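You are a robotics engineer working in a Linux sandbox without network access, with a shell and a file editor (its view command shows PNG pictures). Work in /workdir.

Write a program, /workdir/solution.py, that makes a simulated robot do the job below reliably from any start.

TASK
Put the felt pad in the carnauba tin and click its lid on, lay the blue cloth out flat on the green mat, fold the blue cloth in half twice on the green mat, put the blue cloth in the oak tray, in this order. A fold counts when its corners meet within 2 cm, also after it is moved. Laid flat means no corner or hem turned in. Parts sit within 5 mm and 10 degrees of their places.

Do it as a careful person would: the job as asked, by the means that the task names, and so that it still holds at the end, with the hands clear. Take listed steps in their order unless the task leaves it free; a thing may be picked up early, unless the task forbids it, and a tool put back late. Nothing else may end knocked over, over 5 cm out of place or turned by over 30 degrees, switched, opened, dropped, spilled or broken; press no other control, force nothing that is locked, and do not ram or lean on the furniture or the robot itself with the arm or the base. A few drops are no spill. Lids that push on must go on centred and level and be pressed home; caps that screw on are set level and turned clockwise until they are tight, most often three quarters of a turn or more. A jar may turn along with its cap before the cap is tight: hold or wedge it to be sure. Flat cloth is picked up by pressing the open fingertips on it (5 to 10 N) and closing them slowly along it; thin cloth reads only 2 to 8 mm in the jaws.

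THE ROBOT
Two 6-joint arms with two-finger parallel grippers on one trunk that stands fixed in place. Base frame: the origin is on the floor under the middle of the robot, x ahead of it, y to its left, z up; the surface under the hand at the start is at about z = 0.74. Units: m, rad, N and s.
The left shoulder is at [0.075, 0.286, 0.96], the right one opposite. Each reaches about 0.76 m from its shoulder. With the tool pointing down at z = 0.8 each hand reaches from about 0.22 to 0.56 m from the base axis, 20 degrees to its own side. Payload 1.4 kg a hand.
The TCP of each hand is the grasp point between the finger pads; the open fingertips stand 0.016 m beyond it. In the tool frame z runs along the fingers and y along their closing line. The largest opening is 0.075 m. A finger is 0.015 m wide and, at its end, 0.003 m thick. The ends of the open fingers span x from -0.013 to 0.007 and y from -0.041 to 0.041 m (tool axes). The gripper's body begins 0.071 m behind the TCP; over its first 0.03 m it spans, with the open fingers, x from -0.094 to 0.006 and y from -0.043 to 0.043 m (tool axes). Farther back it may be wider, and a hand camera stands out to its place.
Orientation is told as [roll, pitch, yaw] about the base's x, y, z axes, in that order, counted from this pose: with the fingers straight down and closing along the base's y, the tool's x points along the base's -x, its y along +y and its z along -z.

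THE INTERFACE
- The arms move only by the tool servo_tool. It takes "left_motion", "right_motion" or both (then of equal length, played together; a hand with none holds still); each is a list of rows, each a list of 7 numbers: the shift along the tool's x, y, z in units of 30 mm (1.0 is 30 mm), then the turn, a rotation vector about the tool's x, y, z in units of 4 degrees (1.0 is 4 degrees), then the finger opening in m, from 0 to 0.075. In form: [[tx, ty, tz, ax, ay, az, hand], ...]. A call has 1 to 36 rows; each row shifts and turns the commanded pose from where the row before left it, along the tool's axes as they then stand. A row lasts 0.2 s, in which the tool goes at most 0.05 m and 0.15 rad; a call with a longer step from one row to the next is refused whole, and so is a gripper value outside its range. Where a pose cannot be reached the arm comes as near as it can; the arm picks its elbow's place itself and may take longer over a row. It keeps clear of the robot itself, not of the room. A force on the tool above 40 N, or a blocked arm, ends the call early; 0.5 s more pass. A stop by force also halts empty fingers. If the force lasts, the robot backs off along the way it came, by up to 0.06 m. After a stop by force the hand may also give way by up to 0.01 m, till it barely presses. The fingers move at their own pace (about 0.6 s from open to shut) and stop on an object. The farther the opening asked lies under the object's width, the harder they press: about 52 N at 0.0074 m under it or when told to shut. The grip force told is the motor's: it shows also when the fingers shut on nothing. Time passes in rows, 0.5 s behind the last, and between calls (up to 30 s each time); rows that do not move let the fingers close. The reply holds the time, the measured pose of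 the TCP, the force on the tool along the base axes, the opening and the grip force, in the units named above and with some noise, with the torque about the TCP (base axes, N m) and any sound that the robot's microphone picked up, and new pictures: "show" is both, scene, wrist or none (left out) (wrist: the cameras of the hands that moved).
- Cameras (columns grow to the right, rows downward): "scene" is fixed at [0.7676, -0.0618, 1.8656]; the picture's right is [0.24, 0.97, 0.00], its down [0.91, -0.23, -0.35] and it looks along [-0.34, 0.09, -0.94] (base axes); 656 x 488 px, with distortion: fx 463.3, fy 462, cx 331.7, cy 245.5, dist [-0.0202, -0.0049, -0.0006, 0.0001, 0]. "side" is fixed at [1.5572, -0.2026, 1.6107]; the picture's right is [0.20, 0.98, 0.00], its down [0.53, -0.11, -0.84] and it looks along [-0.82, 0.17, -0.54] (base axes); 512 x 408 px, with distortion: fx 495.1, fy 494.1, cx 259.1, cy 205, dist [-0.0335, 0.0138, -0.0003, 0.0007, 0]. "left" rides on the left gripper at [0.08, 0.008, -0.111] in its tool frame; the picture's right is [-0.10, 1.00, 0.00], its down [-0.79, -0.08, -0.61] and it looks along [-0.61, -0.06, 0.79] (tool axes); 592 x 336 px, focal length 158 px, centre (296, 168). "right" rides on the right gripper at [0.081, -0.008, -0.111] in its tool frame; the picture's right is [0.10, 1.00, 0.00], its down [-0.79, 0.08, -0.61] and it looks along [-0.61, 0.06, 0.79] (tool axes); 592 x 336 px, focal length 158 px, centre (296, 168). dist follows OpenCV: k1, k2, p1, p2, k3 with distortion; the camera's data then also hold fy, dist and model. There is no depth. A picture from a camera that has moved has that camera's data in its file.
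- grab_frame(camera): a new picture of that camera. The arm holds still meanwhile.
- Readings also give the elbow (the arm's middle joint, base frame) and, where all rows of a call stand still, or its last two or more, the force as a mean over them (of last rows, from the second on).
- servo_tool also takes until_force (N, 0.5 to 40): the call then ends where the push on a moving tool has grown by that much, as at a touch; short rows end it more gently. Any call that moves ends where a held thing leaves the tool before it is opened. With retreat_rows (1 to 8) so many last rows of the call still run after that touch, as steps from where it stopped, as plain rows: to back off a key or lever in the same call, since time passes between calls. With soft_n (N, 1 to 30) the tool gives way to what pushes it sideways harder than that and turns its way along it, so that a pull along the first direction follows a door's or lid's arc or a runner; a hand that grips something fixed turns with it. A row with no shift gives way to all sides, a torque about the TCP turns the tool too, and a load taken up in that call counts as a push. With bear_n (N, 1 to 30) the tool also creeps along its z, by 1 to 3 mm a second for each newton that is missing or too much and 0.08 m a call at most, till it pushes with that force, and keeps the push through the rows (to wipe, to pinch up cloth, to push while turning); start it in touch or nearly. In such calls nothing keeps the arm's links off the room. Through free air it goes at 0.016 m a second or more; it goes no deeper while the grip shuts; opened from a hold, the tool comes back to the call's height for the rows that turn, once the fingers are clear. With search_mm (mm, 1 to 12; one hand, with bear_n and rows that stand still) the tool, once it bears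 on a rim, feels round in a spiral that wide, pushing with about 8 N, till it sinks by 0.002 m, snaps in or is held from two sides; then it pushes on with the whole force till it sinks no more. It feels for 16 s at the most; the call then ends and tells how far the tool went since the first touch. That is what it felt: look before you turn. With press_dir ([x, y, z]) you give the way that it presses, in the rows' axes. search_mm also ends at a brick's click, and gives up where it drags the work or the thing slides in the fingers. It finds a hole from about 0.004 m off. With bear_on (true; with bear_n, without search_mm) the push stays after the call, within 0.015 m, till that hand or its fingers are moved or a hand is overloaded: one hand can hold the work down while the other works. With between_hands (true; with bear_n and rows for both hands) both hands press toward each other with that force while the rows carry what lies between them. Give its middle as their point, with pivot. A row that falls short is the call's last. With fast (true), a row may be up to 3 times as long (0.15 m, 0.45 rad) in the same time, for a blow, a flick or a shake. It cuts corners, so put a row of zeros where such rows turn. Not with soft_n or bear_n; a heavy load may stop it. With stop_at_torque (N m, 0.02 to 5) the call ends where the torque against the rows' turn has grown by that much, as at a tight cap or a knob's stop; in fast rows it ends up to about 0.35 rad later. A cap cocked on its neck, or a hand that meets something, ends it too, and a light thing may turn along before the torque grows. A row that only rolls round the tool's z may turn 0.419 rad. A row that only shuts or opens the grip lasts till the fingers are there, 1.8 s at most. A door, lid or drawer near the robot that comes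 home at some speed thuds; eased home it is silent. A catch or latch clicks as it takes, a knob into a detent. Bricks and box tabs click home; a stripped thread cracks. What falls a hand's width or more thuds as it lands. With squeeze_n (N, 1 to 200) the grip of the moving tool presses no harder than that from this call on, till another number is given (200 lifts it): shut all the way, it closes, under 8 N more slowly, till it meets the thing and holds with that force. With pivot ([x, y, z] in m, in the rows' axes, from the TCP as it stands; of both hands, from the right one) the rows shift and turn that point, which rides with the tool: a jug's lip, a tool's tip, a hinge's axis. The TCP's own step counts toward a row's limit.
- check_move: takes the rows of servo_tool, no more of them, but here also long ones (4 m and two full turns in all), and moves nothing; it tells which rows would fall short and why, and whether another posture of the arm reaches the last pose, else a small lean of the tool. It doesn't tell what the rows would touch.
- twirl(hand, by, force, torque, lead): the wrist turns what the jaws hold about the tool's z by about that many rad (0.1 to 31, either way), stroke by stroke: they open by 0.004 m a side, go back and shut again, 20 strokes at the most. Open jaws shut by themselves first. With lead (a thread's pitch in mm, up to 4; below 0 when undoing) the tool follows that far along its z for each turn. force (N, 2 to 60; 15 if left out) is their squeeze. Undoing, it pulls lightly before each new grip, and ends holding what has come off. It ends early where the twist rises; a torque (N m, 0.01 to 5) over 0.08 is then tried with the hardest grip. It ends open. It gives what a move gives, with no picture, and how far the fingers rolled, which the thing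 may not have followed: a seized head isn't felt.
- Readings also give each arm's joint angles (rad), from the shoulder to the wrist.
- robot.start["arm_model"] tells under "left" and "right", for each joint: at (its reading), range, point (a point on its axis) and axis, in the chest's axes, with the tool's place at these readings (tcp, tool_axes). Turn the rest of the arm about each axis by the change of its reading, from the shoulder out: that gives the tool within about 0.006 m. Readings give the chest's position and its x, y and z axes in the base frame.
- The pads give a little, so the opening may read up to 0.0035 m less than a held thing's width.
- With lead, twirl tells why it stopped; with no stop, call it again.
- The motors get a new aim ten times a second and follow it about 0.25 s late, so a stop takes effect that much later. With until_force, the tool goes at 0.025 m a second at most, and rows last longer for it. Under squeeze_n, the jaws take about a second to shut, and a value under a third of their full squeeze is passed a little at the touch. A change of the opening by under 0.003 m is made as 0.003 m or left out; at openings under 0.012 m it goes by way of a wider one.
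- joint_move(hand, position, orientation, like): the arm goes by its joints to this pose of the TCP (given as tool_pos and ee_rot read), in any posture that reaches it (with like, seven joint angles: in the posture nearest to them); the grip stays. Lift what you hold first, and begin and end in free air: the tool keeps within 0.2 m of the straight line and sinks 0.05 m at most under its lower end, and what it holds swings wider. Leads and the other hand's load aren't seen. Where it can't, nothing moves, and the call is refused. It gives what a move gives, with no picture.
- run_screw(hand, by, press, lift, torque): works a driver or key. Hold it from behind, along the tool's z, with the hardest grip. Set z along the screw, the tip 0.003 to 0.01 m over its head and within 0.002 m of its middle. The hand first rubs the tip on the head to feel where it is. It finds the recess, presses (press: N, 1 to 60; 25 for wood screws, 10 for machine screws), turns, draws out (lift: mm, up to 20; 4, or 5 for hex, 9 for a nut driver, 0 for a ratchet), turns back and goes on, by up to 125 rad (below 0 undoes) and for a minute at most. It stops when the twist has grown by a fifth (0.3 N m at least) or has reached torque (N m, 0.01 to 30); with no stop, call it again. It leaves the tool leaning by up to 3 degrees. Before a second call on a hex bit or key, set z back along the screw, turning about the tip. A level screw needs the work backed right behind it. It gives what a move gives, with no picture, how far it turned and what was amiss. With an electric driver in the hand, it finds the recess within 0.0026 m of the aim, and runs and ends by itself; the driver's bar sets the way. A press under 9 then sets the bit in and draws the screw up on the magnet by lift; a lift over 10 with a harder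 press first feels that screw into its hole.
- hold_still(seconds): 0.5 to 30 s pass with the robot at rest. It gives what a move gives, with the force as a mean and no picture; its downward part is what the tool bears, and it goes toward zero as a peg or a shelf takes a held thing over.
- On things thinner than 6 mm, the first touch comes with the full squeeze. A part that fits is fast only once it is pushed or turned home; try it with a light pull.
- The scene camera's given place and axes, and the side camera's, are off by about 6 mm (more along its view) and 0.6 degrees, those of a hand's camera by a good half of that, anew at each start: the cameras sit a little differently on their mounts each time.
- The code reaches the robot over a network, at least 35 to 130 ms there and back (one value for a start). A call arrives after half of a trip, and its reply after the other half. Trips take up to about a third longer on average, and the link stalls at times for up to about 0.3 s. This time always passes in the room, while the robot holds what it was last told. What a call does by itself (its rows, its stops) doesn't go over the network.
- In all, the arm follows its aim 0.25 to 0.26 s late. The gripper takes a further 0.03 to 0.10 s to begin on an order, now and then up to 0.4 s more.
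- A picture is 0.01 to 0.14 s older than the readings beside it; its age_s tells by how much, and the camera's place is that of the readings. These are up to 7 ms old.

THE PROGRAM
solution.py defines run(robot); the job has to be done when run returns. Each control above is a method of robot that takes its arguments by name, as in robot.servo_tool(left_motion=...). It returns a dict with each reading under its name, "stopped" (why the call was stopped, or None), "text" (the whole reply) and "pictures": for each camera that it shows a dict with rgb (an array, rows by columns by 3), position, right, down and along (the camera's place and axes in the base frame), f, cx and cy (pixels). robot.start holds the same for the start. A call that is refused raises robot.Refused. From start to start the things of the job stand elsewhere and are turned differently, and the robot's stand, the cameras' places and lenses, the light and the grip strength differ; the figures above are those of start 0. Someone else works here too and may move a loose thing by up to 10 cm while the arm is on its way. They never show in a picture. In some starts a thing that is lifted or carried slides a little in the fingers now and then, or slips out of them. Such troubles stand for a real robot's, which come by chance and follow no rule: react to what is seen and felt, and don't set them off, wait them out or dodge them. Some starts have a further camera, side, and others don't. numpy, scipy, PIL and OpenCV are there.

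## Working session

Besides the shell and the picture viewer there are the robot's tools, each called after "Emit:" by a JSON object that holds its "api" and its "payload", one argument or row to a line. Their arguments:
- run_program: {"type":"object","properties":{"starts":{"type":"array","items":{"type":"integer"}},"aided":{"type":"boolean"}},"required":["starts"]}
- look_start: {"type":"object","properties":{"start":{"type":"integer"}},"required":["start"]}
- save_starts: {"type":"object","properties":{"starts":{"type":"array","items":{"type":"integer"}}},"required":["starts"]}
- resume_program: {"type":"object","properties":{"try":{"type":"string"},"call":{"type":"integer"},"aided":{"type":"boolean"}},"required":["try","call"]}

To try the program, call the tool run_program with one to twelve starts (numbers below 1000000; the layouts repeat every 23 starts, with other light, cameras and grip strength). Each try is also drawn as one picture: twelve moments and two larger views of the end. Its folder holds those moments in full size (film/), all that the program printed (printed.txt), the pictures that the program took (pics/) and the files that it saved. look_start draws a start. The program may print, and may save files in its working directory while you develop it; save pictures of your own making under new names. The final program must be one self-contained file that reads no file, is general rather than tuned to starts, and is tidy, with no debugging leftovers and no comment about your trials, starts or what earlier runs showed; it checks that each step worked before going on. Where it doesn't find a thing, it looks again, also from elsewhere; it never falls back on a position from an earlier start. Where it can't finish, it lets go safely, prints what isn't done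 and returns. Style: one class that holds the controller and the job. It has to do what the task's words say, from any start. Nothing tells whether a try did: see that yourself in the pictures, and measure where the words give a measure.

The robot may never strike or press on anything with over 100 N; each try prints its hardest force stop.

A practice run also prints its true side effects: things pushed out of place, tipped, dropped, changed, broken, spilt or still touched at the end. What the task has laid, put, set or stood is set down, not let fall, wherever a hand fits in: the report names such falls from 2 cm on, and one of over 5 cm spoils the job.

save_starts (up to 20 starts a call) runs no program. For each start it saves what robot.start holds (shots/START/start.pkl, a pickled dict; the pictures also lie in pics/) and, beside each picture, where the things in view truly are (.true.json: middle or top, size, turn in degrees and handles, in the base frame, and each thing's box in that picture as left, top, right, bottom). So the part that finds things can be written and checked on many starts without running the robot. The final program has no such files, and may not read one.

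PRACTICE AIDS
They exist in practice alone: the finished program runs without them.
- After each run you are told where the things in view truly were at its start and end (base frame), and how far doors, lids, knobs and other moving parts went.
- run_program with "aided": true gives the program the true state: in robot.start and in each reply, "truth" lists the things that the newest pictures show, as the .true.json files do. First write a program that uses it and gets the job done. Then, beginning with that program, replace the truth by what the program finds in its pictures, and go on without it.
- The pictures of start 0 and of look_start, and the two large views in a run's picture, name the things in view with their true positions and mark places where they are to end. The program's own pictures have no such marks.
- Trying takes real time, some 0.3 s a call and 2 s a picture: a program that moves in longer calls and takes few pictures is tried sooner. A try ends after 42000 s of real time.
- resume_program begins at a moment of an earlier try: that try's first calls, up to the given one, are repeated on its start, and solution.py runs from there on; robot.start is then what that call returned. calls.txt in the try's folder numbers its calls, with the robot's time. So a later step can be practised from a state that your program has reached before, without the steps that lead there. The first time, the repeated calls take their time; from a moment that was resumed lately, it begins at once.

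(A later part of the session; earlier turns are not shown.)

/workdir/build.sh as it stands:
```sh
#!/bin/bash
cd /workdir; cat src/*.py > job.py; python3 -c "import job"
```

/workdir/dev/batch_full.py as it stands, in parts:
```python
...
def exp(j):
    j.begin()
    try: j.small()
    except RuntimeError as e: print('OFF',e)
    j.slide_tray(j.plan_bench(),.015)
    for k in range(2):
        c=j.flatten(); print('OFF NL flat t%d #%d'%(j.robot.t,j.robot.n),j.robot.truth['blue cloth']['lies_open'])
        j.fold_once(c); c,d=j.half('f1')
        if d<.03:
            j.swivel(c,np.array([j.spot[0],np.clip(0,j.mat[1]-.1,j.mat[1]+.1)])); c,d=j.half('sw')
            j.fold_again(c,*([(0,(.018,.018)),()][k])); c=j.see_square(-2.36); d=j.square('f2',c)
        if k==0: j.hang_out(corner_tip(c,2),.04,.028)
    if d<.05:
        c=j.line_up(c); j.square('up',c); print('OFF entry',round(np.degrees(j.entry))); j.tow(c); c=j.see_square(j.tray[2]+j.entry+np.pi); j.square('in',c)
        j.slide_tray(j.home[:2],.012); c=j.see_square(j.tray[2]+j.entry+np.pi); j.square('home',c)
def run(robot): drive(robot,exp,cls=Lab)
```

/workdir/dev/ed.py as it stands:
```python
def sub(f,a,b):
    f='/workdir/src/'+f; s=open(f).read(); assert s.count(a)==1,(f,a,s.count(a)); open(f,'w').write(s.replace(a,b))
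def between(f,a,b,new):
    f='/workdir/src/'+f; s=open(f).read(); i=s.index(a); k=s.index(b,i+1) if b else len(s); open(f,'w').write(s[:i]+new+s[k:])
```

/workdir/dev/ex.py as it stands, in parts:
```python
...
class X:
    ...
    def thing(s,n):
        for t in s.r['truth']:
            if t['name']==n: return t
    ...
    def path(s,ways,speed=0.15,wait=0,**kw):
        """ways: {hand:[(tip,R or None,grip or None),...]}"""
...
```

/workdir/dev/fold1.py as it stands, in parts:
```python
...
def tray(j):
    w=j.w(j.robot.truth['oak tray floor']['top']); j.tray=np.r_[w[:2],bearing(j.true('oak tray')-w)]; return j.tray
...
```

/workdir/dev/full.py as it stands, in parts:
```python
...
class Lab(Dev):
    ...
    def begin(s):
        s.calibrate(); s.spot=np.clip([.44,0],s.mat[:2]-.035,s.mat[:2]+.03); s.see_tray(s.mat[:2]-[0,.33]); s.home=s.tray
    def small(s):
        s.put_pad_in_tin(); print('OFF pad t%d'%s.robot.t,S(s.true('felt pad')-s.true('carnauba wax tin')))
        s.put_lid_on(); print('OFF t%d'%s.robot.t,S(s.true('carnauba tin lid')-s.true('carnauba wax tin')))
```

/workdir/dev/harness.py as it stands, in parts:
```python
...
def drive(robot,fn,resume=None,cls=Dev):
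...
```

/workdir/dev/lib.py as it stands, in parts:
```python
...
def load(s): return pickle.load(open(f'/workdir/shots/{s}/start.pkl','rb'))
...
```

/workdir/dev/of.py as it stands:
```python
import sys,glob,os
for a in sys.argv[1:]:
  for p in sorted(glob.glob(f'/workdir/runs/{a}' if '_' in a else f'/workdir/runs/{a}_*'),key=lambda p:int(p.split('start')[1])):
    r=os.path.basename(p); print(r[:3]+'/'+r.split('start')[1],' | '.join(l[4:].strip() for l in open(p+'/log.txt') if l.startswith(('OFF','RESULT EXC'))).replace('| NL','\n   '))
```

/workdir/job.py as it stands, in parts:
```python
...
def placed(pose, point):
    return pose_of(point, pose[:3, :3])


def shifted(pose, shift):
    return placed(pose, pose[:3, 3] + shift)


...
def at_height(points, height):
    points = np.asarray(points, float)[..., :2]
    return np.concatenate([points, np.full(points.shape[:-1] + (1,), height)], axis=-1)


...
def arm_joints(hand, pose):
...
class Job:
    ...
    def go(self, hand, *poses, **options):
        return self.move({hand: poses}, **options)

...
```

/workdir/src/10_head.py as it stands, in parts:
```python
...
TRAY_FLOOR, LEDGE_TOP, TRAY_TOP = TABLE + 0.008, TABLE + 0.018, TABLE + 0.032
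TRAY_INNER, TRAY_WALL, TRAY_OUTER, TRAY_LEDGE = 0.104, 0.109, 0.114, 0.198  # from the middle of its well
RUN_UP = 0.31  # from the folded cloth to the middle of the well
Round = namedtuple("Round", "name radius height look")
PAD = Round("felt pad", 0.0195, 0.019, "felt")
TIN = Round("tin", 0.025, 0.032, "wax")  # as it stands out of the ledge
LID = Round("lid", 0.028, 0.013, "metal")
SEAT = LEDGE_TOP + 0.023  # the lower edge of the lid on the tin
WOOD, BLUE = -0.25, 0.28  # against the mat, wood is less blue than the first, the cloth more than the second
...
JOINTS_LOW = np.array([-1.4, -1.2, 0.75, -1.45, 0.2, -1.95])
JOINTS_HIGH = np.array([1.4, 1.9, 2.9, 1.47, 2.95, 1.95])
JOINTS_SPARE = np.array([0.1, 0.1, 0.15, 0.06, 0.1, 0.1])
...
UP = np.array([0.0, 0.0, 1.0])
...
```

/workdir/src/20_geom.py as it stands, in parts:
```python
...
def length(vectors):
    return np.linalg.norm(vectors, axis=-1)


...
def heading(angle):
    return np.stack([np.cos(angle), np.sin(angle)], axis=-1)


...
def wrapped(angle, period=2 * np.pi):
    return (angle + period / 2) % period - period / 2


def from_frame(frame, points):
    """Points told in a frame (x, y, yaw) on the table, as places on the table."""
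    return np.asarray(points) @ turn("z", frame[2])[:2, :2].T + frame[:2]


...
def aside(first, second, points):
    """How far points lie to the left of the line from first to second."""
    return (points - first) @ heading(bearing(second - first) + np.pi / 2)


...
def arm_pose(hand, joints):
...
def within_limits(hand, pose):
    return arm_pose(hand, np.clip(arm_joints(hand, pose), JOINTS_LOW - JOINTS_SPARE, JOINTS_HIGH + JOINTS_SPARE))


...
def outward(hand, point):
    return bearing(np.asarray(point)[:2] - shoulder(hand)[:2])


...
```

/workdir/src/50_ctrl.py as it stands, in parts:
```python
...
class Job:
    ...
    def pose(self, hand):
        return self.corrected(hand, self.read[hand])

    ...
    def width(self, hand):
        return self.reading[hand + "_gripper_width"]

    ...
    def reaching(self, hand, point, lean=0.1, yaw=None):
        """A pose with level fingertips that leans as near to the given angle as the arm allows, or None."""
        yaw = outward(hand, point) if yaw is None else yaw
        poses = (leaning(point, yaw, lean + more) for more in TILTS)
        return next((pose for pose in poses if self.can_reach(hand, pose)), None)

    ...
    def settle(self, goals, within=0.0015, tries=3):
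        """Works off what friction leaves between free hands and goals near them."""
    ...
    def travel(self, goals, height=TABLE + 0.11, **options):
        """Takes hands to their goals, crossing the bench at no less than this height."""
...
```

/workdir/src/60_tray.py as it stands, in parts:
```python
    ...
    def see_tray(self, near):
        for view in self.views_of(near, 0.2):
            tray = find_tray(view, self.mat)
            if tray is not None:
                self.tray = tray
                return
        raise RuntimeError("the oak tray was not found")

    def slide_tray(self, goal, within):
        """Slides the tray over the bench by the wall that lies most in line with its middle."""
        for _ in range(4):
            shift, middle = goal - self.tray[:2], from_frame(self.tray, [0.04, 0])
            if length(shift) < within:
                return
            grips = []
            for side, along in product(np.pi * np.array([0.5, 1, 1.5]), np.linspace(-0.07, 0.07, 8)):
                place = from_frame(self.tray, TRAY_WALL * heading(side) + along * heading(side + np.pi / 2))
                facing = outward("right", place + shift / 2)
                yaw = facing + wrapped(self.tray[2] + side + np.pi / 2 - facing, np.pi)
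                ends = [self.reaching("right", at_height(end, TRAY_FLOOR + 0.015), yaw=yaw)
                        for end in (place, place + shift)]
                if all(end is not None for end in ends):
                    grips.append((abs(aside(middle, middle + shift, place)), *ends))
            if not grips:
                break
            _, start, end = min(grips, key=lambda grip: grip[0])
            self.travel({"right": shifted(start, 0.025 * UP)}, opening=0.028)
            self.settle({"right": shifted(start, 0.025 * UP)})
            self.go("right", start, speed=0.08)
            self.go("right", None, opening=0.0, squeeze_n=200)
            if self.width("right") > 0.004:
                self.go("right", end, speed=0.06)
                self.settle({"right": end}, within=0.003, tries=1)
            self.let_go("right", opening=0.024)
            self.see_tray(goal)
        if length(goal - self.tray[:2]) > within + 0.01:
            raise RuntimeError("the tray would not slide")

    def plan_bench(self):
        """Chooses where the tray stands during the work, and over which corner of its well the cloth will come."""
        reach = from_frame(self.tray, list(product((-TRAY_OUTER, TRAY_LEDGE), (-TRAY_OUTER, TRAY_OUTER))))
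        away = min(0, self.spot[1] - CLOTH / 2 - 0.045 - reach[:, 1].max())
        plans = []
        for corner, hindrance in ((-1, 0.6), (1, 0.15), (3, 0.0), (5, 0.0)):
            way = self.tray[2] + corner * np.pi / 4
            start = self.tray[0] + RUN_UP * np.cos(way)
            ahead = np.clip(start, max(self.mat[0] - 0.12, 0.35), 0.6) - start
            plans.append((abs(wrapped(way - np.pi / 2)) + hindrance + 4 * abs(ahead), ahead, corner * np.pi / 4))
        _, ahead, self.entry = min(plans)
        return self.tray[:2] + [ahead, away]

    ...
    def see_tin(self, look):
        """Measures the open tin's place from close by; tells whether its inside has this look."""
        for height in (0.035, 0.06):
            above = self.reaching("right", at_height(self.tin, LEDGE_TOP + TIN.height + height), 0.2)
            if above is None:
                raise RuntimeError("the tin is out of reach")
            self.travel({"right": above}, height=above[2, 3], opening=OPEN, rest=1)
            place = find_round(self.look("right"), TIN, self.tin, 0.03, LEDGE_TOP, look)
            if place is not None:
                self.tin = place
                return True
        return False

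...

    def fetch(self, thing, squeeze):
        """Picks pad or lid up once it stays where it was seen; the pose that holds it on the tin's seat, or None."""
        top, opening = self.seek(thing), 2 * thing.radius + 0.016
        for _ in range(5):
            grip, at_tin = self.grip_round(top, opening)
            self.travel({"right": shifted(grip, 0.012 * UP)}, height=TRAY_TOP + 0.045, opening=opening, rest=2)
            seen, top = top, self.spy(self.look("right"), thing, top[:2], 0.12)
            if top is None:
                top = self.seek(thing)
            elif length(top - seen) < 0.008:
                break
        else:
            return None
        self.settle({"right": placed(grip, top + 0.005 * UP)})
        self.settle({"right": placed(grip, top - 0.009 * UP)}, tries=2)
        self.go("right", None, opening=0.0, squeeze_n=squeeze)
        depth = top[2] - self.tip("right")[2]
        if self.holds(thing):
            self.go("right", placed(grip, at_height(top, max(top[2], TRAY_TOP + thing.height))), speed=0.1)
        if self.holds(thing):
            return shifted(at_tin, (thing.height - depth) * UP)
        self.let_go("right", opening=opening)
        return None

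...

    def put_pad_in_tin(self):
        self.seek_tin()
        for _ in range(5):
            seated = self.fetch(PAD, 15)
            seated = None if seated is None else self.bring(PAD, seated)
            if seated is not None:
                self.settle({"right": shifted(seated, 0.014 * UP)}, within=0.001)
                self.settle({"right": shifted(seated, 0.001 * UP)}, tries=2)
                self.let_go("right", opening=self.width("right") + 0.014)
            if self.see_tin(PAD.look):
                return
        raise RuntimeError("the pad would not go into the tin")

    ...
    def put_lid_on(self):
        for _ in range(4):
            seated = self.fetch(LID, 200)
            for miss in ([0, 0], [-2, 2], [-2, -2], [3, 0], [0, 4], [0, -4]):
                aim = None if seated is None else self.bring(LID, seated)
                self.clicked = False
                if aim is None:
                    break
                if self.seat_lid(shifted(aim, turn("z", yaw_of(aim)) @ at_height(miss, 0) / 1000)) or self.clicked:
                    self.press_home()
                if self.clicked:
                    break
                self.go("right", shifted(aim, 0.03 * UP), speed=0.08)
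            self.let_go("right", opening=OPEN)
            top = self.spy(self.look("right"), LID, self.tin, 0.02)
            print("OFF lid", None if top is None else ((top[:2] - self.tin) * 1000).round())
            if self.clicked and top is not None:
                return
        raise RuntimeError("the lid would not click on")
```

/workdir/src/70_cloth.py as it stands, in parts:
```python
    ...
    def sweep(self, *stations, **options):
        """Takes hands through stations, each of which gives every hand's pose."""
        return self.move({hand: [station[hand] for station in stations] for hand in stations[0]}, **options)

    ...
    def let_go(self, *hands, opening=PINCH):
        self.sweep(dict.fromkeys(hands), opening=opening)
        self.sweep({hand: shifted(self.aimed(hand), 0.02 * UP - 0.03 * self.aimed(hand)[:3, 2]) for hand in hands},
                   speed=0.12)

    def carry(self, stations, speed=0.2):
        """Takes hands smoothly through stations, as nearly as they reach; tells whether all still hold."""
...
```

View /workdir/view/m.png

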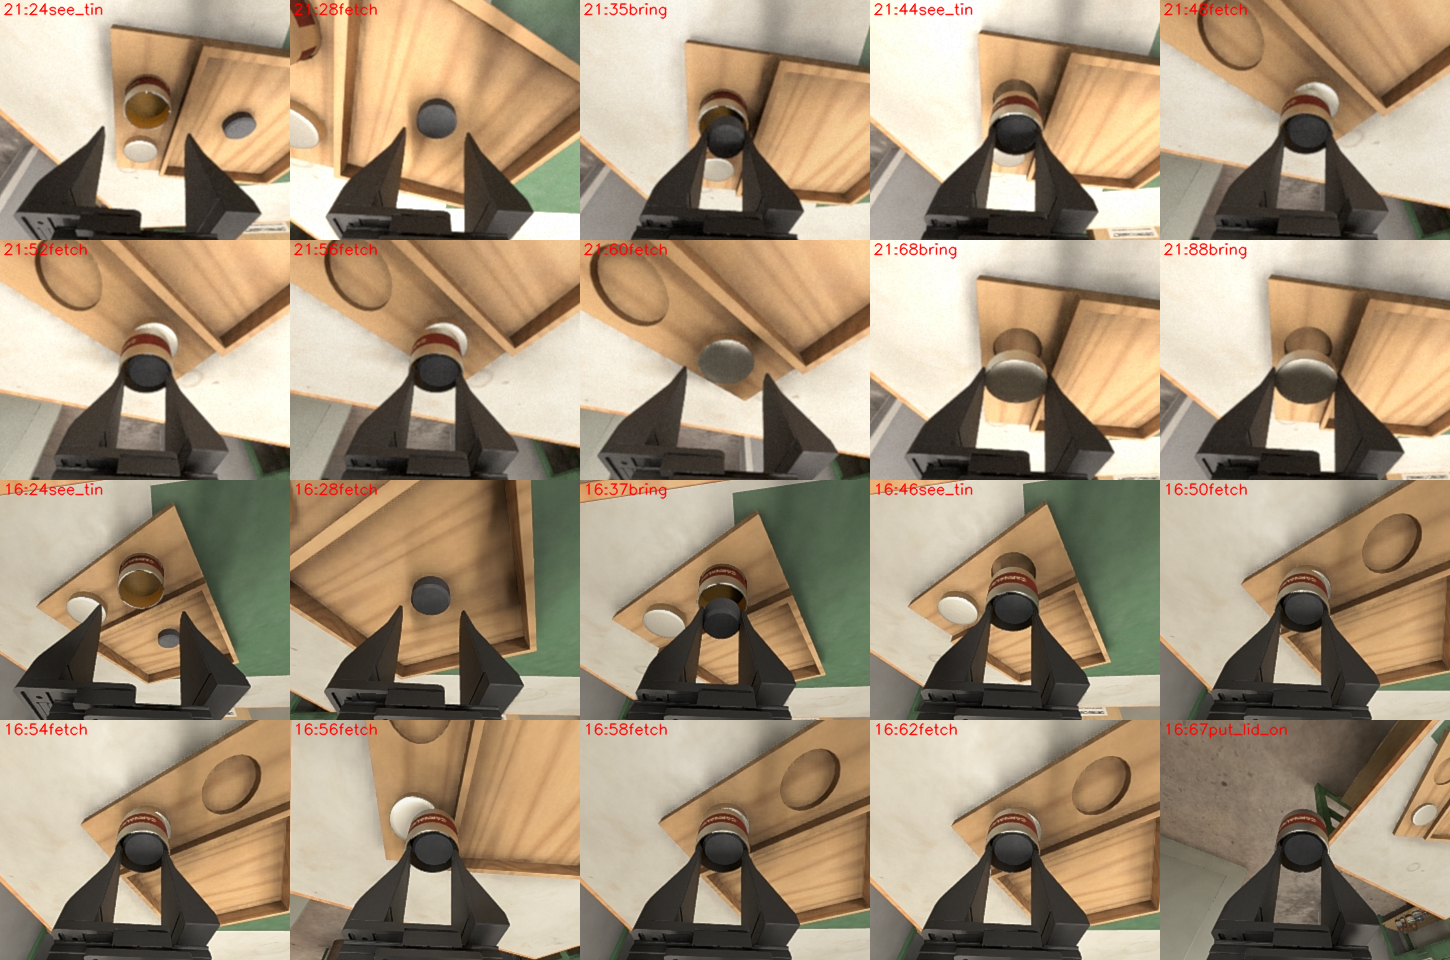

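```bash
cd /workdir && cat ed.py; python3 - <<'E'
from ed import *
sub('src/10_head.py','''Round = namedtuple("Round", "name radius height look")
PAD = Round("felt pad", 0.0195, 0.019, "felt")
TIN = Round("tin", 0.025, 0.032, "wax")  # as it stands out of the ledge
LID = Round("lid", 0.028, 0.013, "metal")
SEAT''','''Round = namedtuple("Round", "name radius height look bite squeeze", defaults=[None, None])
PAD = Round("felt pad", 0.0195, 0.019, "felt", bite=0.0065, squeeze=15)
TIN = Round("tin", 0.025, 0.032, "wax")  # as it stands out of the ledge
LID = Round("lid", 0.028, 0.013, "metal", bite=0.009, squeeze=200)
RIM = LEDGE_TOP + TIN.height
SEAT''')
f='src/60_tray.py'
sub(f,'LEDGE_TOP + TIN.height + height','RIM + height')
sub(f,'def fetch(self, thing, squeeze):','def fetch(self, thing):')
sub(f,'top - 0.009 * UP','top - thing.bite * UP')
sub(f,'squeeze_n=squeeze','squeeze_n=thing.squeeze')
sub(f,'self.fetch(PAD, 15)','self.fetch(PAD)')
sub(f,'self.fetch(LID, 200)','self.fetch(LID)')
sub(f,'''                self.settle({"right": shifted(seated, 0.014 * UP)}, within=0.001)
                self.settle({"right": shifted(seated, 0.001 * UP)}, tries=2)
                self.let_go("right", opening=self.width("right") + 0.014)
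''','''                self.release_pad(seated)
''')
sub(f,'''    def put_pad_in_tin(self):''','''    def release_pad(self, seated):
        """Lowers the pad into the tin as far as the fingers can still open over its rim."""
        self.settle({"right": placed(seated, at_height(seated[:3, 3], RIM + 0.015))}, within=0.001)
        for height in (0.005, 0.009, 0.013):
            self.settle({"right": placed(seated, at_height(seated[:3, 3], RIM + height))}, tries=2)
            self.go("right", None, opening=0.048)
            if self.width("right") > 0.045:
                break
            self.go("right", None, opening=0.0)
        self.withdraw("right")

    def put_pad_in_tin(self):''')
sub('src/70_cloth.py','''        self.sweep(dict.fromkeys(hands), opening=opening)
        self.sweep({hand''','''        self.sweep(dict.fromkeys(hands), opening=opening)
        self.withdraw(*hands)

    def withdraw(self, *hands):
        self.sweep({hand''')
E
./build.sh; grep -n -A40 "OFF entry" runs/064_start2/log.txt | cut -c1-140;  grep -n -A40 "OFF entry" runs/064_start16/log.txt | cut -c1-140; python3 dev/of.py 064 | sed 's/.*entry/entry/'
```

```text
55:OFF entry -45 73 [0,-70]
56-#72 t86+3.2 slide_tray r[ 0.393 -0.641  0.792] F[-1  2  0] w28.3 g0 
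57-#73 t87+0.9 settle r[ 0.392 -0.638  0.786] F[ 1 -1  0] w28.3 g0 
58-#74 t88+1.0 settle r[ 0.392 -0.638  0.786] F[-1  0  0] w28.3 g0 
59-#75 t89+0.9 settle r[ 0.393 -0.639  0.788] F[ 0  0 -1] w28.3 g0 
60-#76 t90+1.0 slide_tray r[ 0.394 -0.64   0.768] F[ 2 -2  1] w28.3 g0 
61-#77 t91+1.0 slide_tray r[ 0.393 -0.639  0.767] F[1 0 4] w7.4 g60 
62-#78 t92+1.7 slide_tray r[ 0.396 -0.691  0.769] F[ 1  4 -1] w7.6 g59 
63-#79 t94+1.0 settle r[ 0.396 -0.703  0.769] F[-1  7  3] w7.6 g59 
64-#80 t94+0.9 sweep r[ 0.392 -0.713  0.762] F[0 2 1] w23.8 g1 
65-#81 t96+1.4 sweep r[ 0.356 -0.687  0.749] F[2 0 5] w23.9 g2 
66-#82 t99+3.5 park r[ 0.181 -0.551  0.979] F[ 0 -2  0] w75.0 g0 
67-#84 t104+4.9 slide_tray r[ 0.45  -0.644  0.785] F[-2  2 -1] w28.6 g0 
68-#85 t105+1.0 settle r[ 0.454 -0.648  0.792] F[ 0  0 -1] w28.6 g0 
69-#86 t106+0.9 settle r[ 0.451 -0.645  0.785] F[1 0 0] w28.6 g0 
70-#87 t107+1.0 settle r[ 0.453 -0.647  0.791] F[-1  1  0] w28.6 g0 
71-#88 t108+0.9 slide_tray r[ 0.453 -0.648  0.769] F[ 0 -1  0] w28.6 g0 
72-#89 t109+1.0 slide_tray r[ 0.452 -0.646  0.768] F[ 0 -2  1] w7.4 g60 
73-#90 t110+1.1 slide_tray r[ 0.456 -0.652  0.769] F[-4  5  1] w7.6 g59 
74-#91 t111+0.8 settle r[ 0.473 -0.67   0.769] F[-5  4  5] w7.4 g59  right hand out of reach, approached as far as the arm can: row 1 (row 1
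75-#92 t112+0.8 aim_here r[ 0.473 -0.669  0.769] F[0 0 2] w7.4 g60 
76-#93 t113+0.9 sweep r[ 0.474 -0.67   0.77 ] F[0 1 1] w23.5 g0 
77-#94 t114+1.6 sweep r[ 0.428 -0.64   0.748] F[ 1 -1  4] w23.8 g2 
78-#95 t118+3.3 park r[ 0.182 -0.55   0.979] F[ 1 -1  1] w74.8 g0 
79-#97 t122+4.6 slide_tray r[ 0.436 -0.63   0.79 ] F[ 2 -1  1] w27.8 g0 
80-#98 t123+0.9 settle r[ 0.437 -0.63   0.79 ] F[0 0 0] w27.8 g0 
81-#99 t124+1.0 settle r[ 0.437 -0.628  0.787] F[ 0 -1  1] w27.8 g0 
82-#100 t125+1.0 slide_tray r[ 0.437 -0.63   0.767] F[1 0 2] w27.8 g0 
83-#101 t126+0.9 slide_tray r[ 0.437 -0.628  0.765] F[-2  0  1] w7.7 g59 
84-#102 t128+1.8 slide_tray r[ 0.462 -0.662  0.764] F[-6  8  3] w7.8 g59 
85-#103 t129+1.0 settle r[ 0.484 -0.683  0.765] F[-1  0  3] w7.6 g59 
86-#104 t130+1.0 sweep r[ 0.492 -0.685  0.761] F[0 0 2] w23.6 g0 
87-#105 t131+1.4 sweep r[ 0.462 -0.669  0.749] F[2 0 2] w23.9 g2 
88-#106 t135+3.8 park r[ 0.183 -0.551  0.979] F[ 1 -2  2] w75.0 g0 
89-#108 t139+4.1 slide_tray r[ 0.426 -0.64   0.793] F[ 0 -1  0] w28.1 g0 
90-#109 t140+1.0 settle r[ 0.426 -0.638  0.787] F[-1  1  0] w28.1 g0 
91-#110 t141+0.9 settle r[ 0.426 -0.639  0.786] F[-1  0 -1] w28.1 g0 
92-#111 t142+1.0 settle r[ 0.426 -0.638  0.787] F[-1  0  0] w28.1 g0 
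93-#112 t143+0.9 slide_tray r[ 0.427 -0.639  0.768] F[ 1 -1  1] w28.1 g0 
94-#113 t144+1.2 slide_tray r[ 0.425 -0.638  0.765] F[-2  1  0] w7.7 g59 
95-#114 t146+1.8 slide_tray r[ 0.451 -0.676  0.764] F[-6  8  4] w7.7 g59 
83:OFF entry 225 72 [-94,-119]
84-#139 t282+5.1 slide_tray r[ 0.616 -0.224  0.791] F[4 1 0] w29.1 g0  heard: thud, thud, thud
85-#140 t283+1.0 settle r[ 0.608 -0.224  0.781] F[ 2 -1 -1] w29.1 g0 
86-#141 t284+1.0 settle r[ 0.613 -0.223  0.793] F[-1  0  0] w29.1 g0 
87-#142 t285+0.9 settle r[ 0.612 -0.223  0.789] F[0 1 0] w29.1 g0 
88-#143 t286+1.0 slide_tray r[ 0.614 -0.223  0.769] F[-4  0  1] w29.1 g0 
89-#144 t287+1.2 slide_tray r[ 0.614 -0.222  0.768] F[-1 -1  1] w7.4 g57 
90-#145 t290+3.1 slide_tray r[ 0.542 -0.323  0.768] F[2 2 1] w7.7 g59 
91-#146 t291+1.0 sweep r[ 0.526 -0.34   0.768] F[0 0 0] w23.4 g0 
92-#147 t292+1.1 sweep r[ 0.516 -0.34   0.81 ] F[-2  1 -1] w23.4 g0 
93-#148 t296+3.5 park r[ 0.184 -0.552  0.98 ] F[ 1 -2  0] w74.9 g0 
94-#150 t301+5.1 slide_tray r[ 0.627 -0.39   0.794] F[0 0 1] w28.5 g0 
95-#151 t302+1.0 settle r[ 0.62 -0.39  0.78] F[2 0 0] w28.5 g0 
96-#152 t303+0.9 settle r[ 0.623 -0.39   0.788] F[-2 -1  0] w28.5 g0 
97-#153 t304+1.0 slide_tray r[ 0.627 -0.39   0.771] F[1 0 0] w28.5 g0 
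98-#154 t304+0.9 slide_tray r[ 0.628 -0.39   0.77 ] F[-1  0  0] w7.4 g58 
99-#155 t306+1.2 slide_tray r[ 0.618 -0.397  0.769] F[4 1 2] w7.4 g58 
100-#156 t307+0.9 settle r[ 0.601 -0.408  0.77 ] F[4 3 2] w7.4 g58 
101-#157 t308+1.0 sweep r[ 0.593 -0.411  0.766] F[3 0 1] w23.7 g1 
102-#158 t309+1.2 sweep r[ 0.57  -0.408  0.801] F[-4  1  0] w23.4 g0 
103-#159 t312+3.3 park r[ 0.182 -0.551  0.98 ] F[1 1 0] w74.6 g0 
104-OFF [2,3,52] scene [0,0]
105-#161 t317+4.9 slide_tray r[ 0.516 -0.34   0.793] F[0 0 2] w28.2 g0 
106-#162 t318+0.9 settle r[ 0.511 -0.339  0.785] F[1 0 0] w28.2 g0 
107-#163 t319+1.0 settle r[ 0.511 -0.339  0.785] F[-1  0  0] w28.2 g0 
108-#164 t320+1.0 settle r[ 0.513 -0.338  0.788] F[0 0 0] w28.2 g0 
109-#165 t321+0.9 slide_tray r[ 0.516 -0.339  0.767] F[0 0 0] w28.2 g0 
110-#166 t322+1.0 slide_tray r[ 0.515 -0.338  0.766] F[-1  0  2] w7.7 g58 
111-#167 t325+3.1 slide_tray r[ 0.551 -0.28   0.766] F[-12 -10   6] w7.7 g58 
112-#168 t326+1.0 sweep r[ 0.59  -0.244  0.764] F[-4 -2  2] w23.7 g1 
113-#169 t327+1.3 sweep r[ 0.598 -0.232  0.811] F[-5  0  0] w23.7 g0 
114-#170 t331+3.9 park r[ 0.184 -0.552  0.977] F[2 0 0] w74.9 g0 
115-#172 t336+5.3 slide_tray r[ 0.571 -0.263  0.794] F[1 0 0] w28.5 g0 
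116-#173 t337+1.0 settle r[ 0.562 -0.264  0.778] F[2 0 0] w28.5 g0 
117-#174 t338+0.9 settle r[ 0.566 -0.264  0.788] F[1 1 0] w28.5 g0 
118-#175 t339+1.0 slide_tray r[ 0.57  -0.262  0.77 ] F[2 0 0] w28.5 g0 
119-#176 t340+1.1 slide_tray r[ 0.57  -0.262  0.769] F[ 1 -1  0] w7.4 g58 
120-#177 t342+1.8 slide_tray r[ 0.594 -0.245  0.769] F[-4 -1  4] w7.7 g58 
121-#178 t343+1.0 sweep r[ 0.619 -0.228  0.772] F[-1  0  0] w23.7 g0 
122-#179 t344+1.1 sweep r[ 0.611 -0.231  0.811] F[ 3  0 -1] w23.7 g0 
123-#180 t348+4.2 park r[ 0.183 -0.553  0.98 ] F[-1 -1  0] w74.9 g0 
entry 225 94 [0,0] | [0,0,0] right [1,2] | [0,0,0]
entry -45 73 [0,-70] | [-2,0,-384] scene [0,3] | [2,-8,-384]
entry 45 101 [0,-138] | [-4,8,17] scene [0,-1] | [10,-6,-35]
entry 225 114 [46,0] | [-8,2,0] scene [0,2] | [6,0,0]
entry 45 46 [-37,0] | [9,-4,0] scene [1,0] | [-4,0,0]
entry 135 82 [0,-99] | [-2,5,0] scene [0,3] | [-2,-2,0]
entry 225 115 [131,-58] | [1,2,17] scene [1,0] | [8,-4,17]
entry 225 72 [-94,-119] | [2,3,52] scene [0,0] | [-8,-6,-105]
entry -45 61 [-52,-43] | [6,3,-35] scene [1,0] | [-4,-4,-35]
entry -45 101 [0,-61] | [-2,11,-17] scene [0,1] | [4,-4,-52]
entry 225 114 [0,-83] | [-2,7,35] scene [1,2] | [-2,-14,0]
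entry 135 73 [0,-62] | [4,4,17] scene [-1,-1] | [-2,-12,17]cat: ed.py: No such file or directory
Traceback (most recent call last):
  File "<stdin>", line 1, in <module>
ModuleNotFoundError: No module named 'ed'
```

```bash
cd /workdir && ls . dev | head -80; cat dev/ed.py; python3 - <<'E'
import sys; sys.path.insert(0,'dev')
from harness import *
S=pickle.load(open('runs/064_start2/states.pkl','rb'))
for n in (76,78,79,80,81):
    print(n,arm_joints('right',S[n]['read']['right']),S[n]['read']['right'][:3,2],arm_joints('right',S[n]['aim']['right']),S[n]['aim']['right'][:3,3])
E
```

```text
.:
__pycache__
build.sh
dev
job.py
pics
runs
shots
solution.py
src
src_old_064
start0
view

dev:
__pycache__
a.py
batch_full.py
cal.pkl
cal.py
cal2.py
cal3.py
cal4.py
cal5.py
col.py
cv.py
ed.py
ex.py
fl.py
fold1.py
fold2.py
fr.py
full.py
fv.py
fv2.py
gv.py
harness.py
kin.py
kp.py
kp2.py
lay.py
lib.py
mont.py
of.py
ov.py
probe.pkl
pv.py
pw.py
reach2.py
sp.py
st.py
sv.py
tips.py
wv.py
def sub(f,a,b):
    f='/workdir/src/'+f; s=open(f).read(); assert s.count(a)==1,(f,a,s.count(a)); open(f,'w').write(s.replace(a,b))
def between(f,a,b,new):
    f='/workdir/src/'+f; s=open(f).read(); i=s.index(a); k=s.index(b,i+1) if b else len(s); open(f,'w').write(s[:i]+new+s[k:])
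76 [-0.722  1.023  1.062  1.039  1.476 -1.261] [ 0.076  0.059 -0.995] [-0.725  1.024  1.079  1.025  1.469 -1.262] [ 0.402 -0.634  0.765]
78 [-1.021  1.208  0.773  1.178  0.816 -1.548] [ 0.578  0.368 -0.728] [-1.059  1.367  0.493  1.275  0.827 -1.59 ] [ 0.4   -0.72   0.763]
79 [-1.037  1.342  0.51   1.332  0.8   -1.574] [ 0.584  0.381 -0.717] [-1.059  1.367  0.493  1.275  0.827 -1.59 ] [ 0.4   -0.72   0.763]
80 [-1.051  1.382  0.453  1.338  0.807 -1.584] [ 0.59   0.363 -0.722] [-1.096  1.409  0.6    1.52   0.828 -1.639] [ 0.342 -0.65   0.731]
81 [-1.099  1.364  0.567  1.435  0.781 -1.65 ] [ 0.561  0.463 -0.687] [-1.076  0.099  1.638  1.324  1.572 -0.004] [ 0.19  -0.541  0.982]
```

```bash
cd /workdir/dev && python3 - <<'E'
from ed import *
sub('10_head.py','''Round = namedtuple("Round", "name radius height look")
PAD = Round("felt pad", 0.0195, 0.019, "felt")
TIN = Round("tin", 0.025, 0.032, "wax")  # as it stands out of the ledge
LID = Round("lid", 0.028, 0.013, "metal")
SEAT''','''Round = namedtuple("Round", "name radius height look bite squeeze", defaults=[None, None])
PAD = Round("felt pad", 0.0195, 0.019, "felt", bite=0.0065, squeeze=15)
TIN = Round("tin", 0.025, 0.032, "wax")  # as it stands out of the ledge
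LID = Round("lid", 0.028, 0.013, "metal", bite=0.009, squeeze=200)
RIM = LEDGE_TOP + TIN.height
SEAT''')
f='60_tray.py'
sub(f,'LEDGE_TOP + TIN.height + height','RIM + height')
sub(f,'def fetch(self, thing, squeeze):','def fetch(self, thing):')
sub(f,'top - 0.009 * UP','top - thing.bite * UP')
sub(f,'squeeze_n=squeeze','squeeze_n=thing.squeeze')
sub(f,'self.fetch(PAD, 15)','self.fetch(PAD)')
sub(f,'self.fetch(LID, 200)','self.fetch(LID)')
sub(f,'''                self.settle({"right": shifted(seated, 0.014 * UP)}, within=0.001)
                self.settle({"right": shifted(seated, 0.001 * UP)}, tries=2)
                self.let_go("right", opening=self.width("right") + 0.014)
''','''                self.release_pad(seated)
''')
sub(f,'''    def put_pad_in_tin(self):''','''    def release_pad(self, seated):
        """Lowers the pad into the tin as far as the fingers can still open over its rim."""
        self.settle({"right": placed(seated, at_height(seated[:3, 3], RIM + 0.015))}, within=0.001)
        for height in (0.005, 0.009, 0.013):
            self.settle({"right": placed(seated, at_height(seated[:3, 3], RIM + height))}, tries=2)
            self.go("right", None, opening=0.048)
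            if self.width("right") > 0.045:
                break
            self.go("right", None, opening=0.0)
        self.withdraw("right")

    def put_pad_in_tin(self):''')
sub('70_cloth.py','''        self.sweep(dict.fromkeys(hands), opening=opening)
        self.sweep({hand''','''        self.sweep(dict.fromkeys(hands), opening=opening)
        self.withdraw(*hands)

    def withdraw(self, *hands):
        self.sweep({hand''')
sub('20_geom.py','''    return arm_pose(hand, np.clip(arm_joints(hand, pose), JOINTS_LOW - JOINTS_SPARE, JOINTS_HIGH + JOINTS_SPARE))''',
'''    joints, low = arm_joints(hand, pose), JOINTS_LOW - JOINTS_SPARE
    drawn_in = max(0, low[2] - joints[2]) * np.array([0, -0.5, 1, -0.5, 0, 0])
    return arm_pose(hand, np.clip(joints + drawn_in, low, JOINTS_HIGH + JOINTS_SPARE))''')
between(f,'    def slide_tray','    def plan_bench','''    def wall_grip(self, goal):
        """The poses from and to which to slide the tray, by the wall that lies most in line with its middle."""
        grips = []
        for side, along in product(np.pi * np.array([0.5, 1, 1.5]), np.linspace(-0.07, 0.07, 8)):
            wall = TRAY_WALL * heading(side) + along * heading(side + np.pi / 2)
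            first, last = from_frame(self.tray, wall), from_frame(goal, wall)
            facing = outward("right", (first + last) / 2)
            yaw = facing + wrapped(self.tray[2] + side + np.pi / 2 - facing, np.pi)
            ends = [self.reaching("right", at_height(place, TRAY_FLOOR + 0.015), yaw=yaw + angle)
                    for place, angle in ((first, 0), (last, wrapped(goal[2] - self.tray[2])))]
            if all(end is not None for end in ends):
                lever = abs(aside(first, last, from_frame(self.tray, [0.04, 0])))
                grips.append((lever + 0.3 * max(end[2, 2] for end in ends), *ends))
        if not grips:
            raise RuntimeError("the tray is out of reach")
        return min(grips, key=lambda grip: grip[0])[1:]

    def slide_tray(self, goal):
        """Slides the tray over the bench into this frame."""
        for within in (0.012, 0.015, 0.018, 0.022, 0.026):
            if length(goal[:2] - self.tray[:2]) < within and abs(wrapped(goal[2] - self.tray[2])) < 6 * within:
                return
            start, end = self.wall_grip(goal)
            self.travel({"right": shifted(start, 0.025 * UP)}, opening=0.028)
            self.settle({"right": shifted(start, 0.025 * UP)}, within=0.003)
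            self.go("right", start, speed=0.08)
            self.go("right", None, opening=0.0, squeeze_n=200)
            if self.width("right") > 0.004:
                self.go("right", end, speed=0.06, rest=2)
                self.settle({"right": end}, within=0.003, tries=1)
                self.go("right", self.pose("right"))
            self.let_go("right", opening=0.024)
            self.see_tray(goal[:2])
        raise RuntimeError("the tray would not slide")

''')
sub(f,'return self.tray[:2] + [ahead, away]','return self.tray + [ahead, away, 0]')
E
cd .. && ./build.sh && cat > solution.py <<'E'
import sys; sys.path.insert(0,'/workdir/dev')
from full import *
def exp(j):
    j.begin()
    try: j.small()
    except RuntimeError as e: print('OFF',e)
    g=j.plan_bench(); print('OFF entry',round(np.degrees(j.entry)),round(np.degrees(wrapped(j.entry+j.tray[2]))),S(g-j.tray)); n=j.robot.n; j.slide_tray(g); print('OFF',S(j.tray-g),j.robot.n-n)
    n=j.robot.n; j.slide_tray(j.home); print('OFF',S(j.tray-j.home),j.robot.n-n)
def run(robot): drive(robot,exp,cls=Lab)
E
sed -i 's/j.slide_tray(j.plan_bench(),.015)/j.slide_tray(j.plan_bench())/; s/j.slide_tray(j.home\[:2\],.012)/j.slide_tray(j.home)/' dev/batch_full.py
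```

```text
(no output)
```

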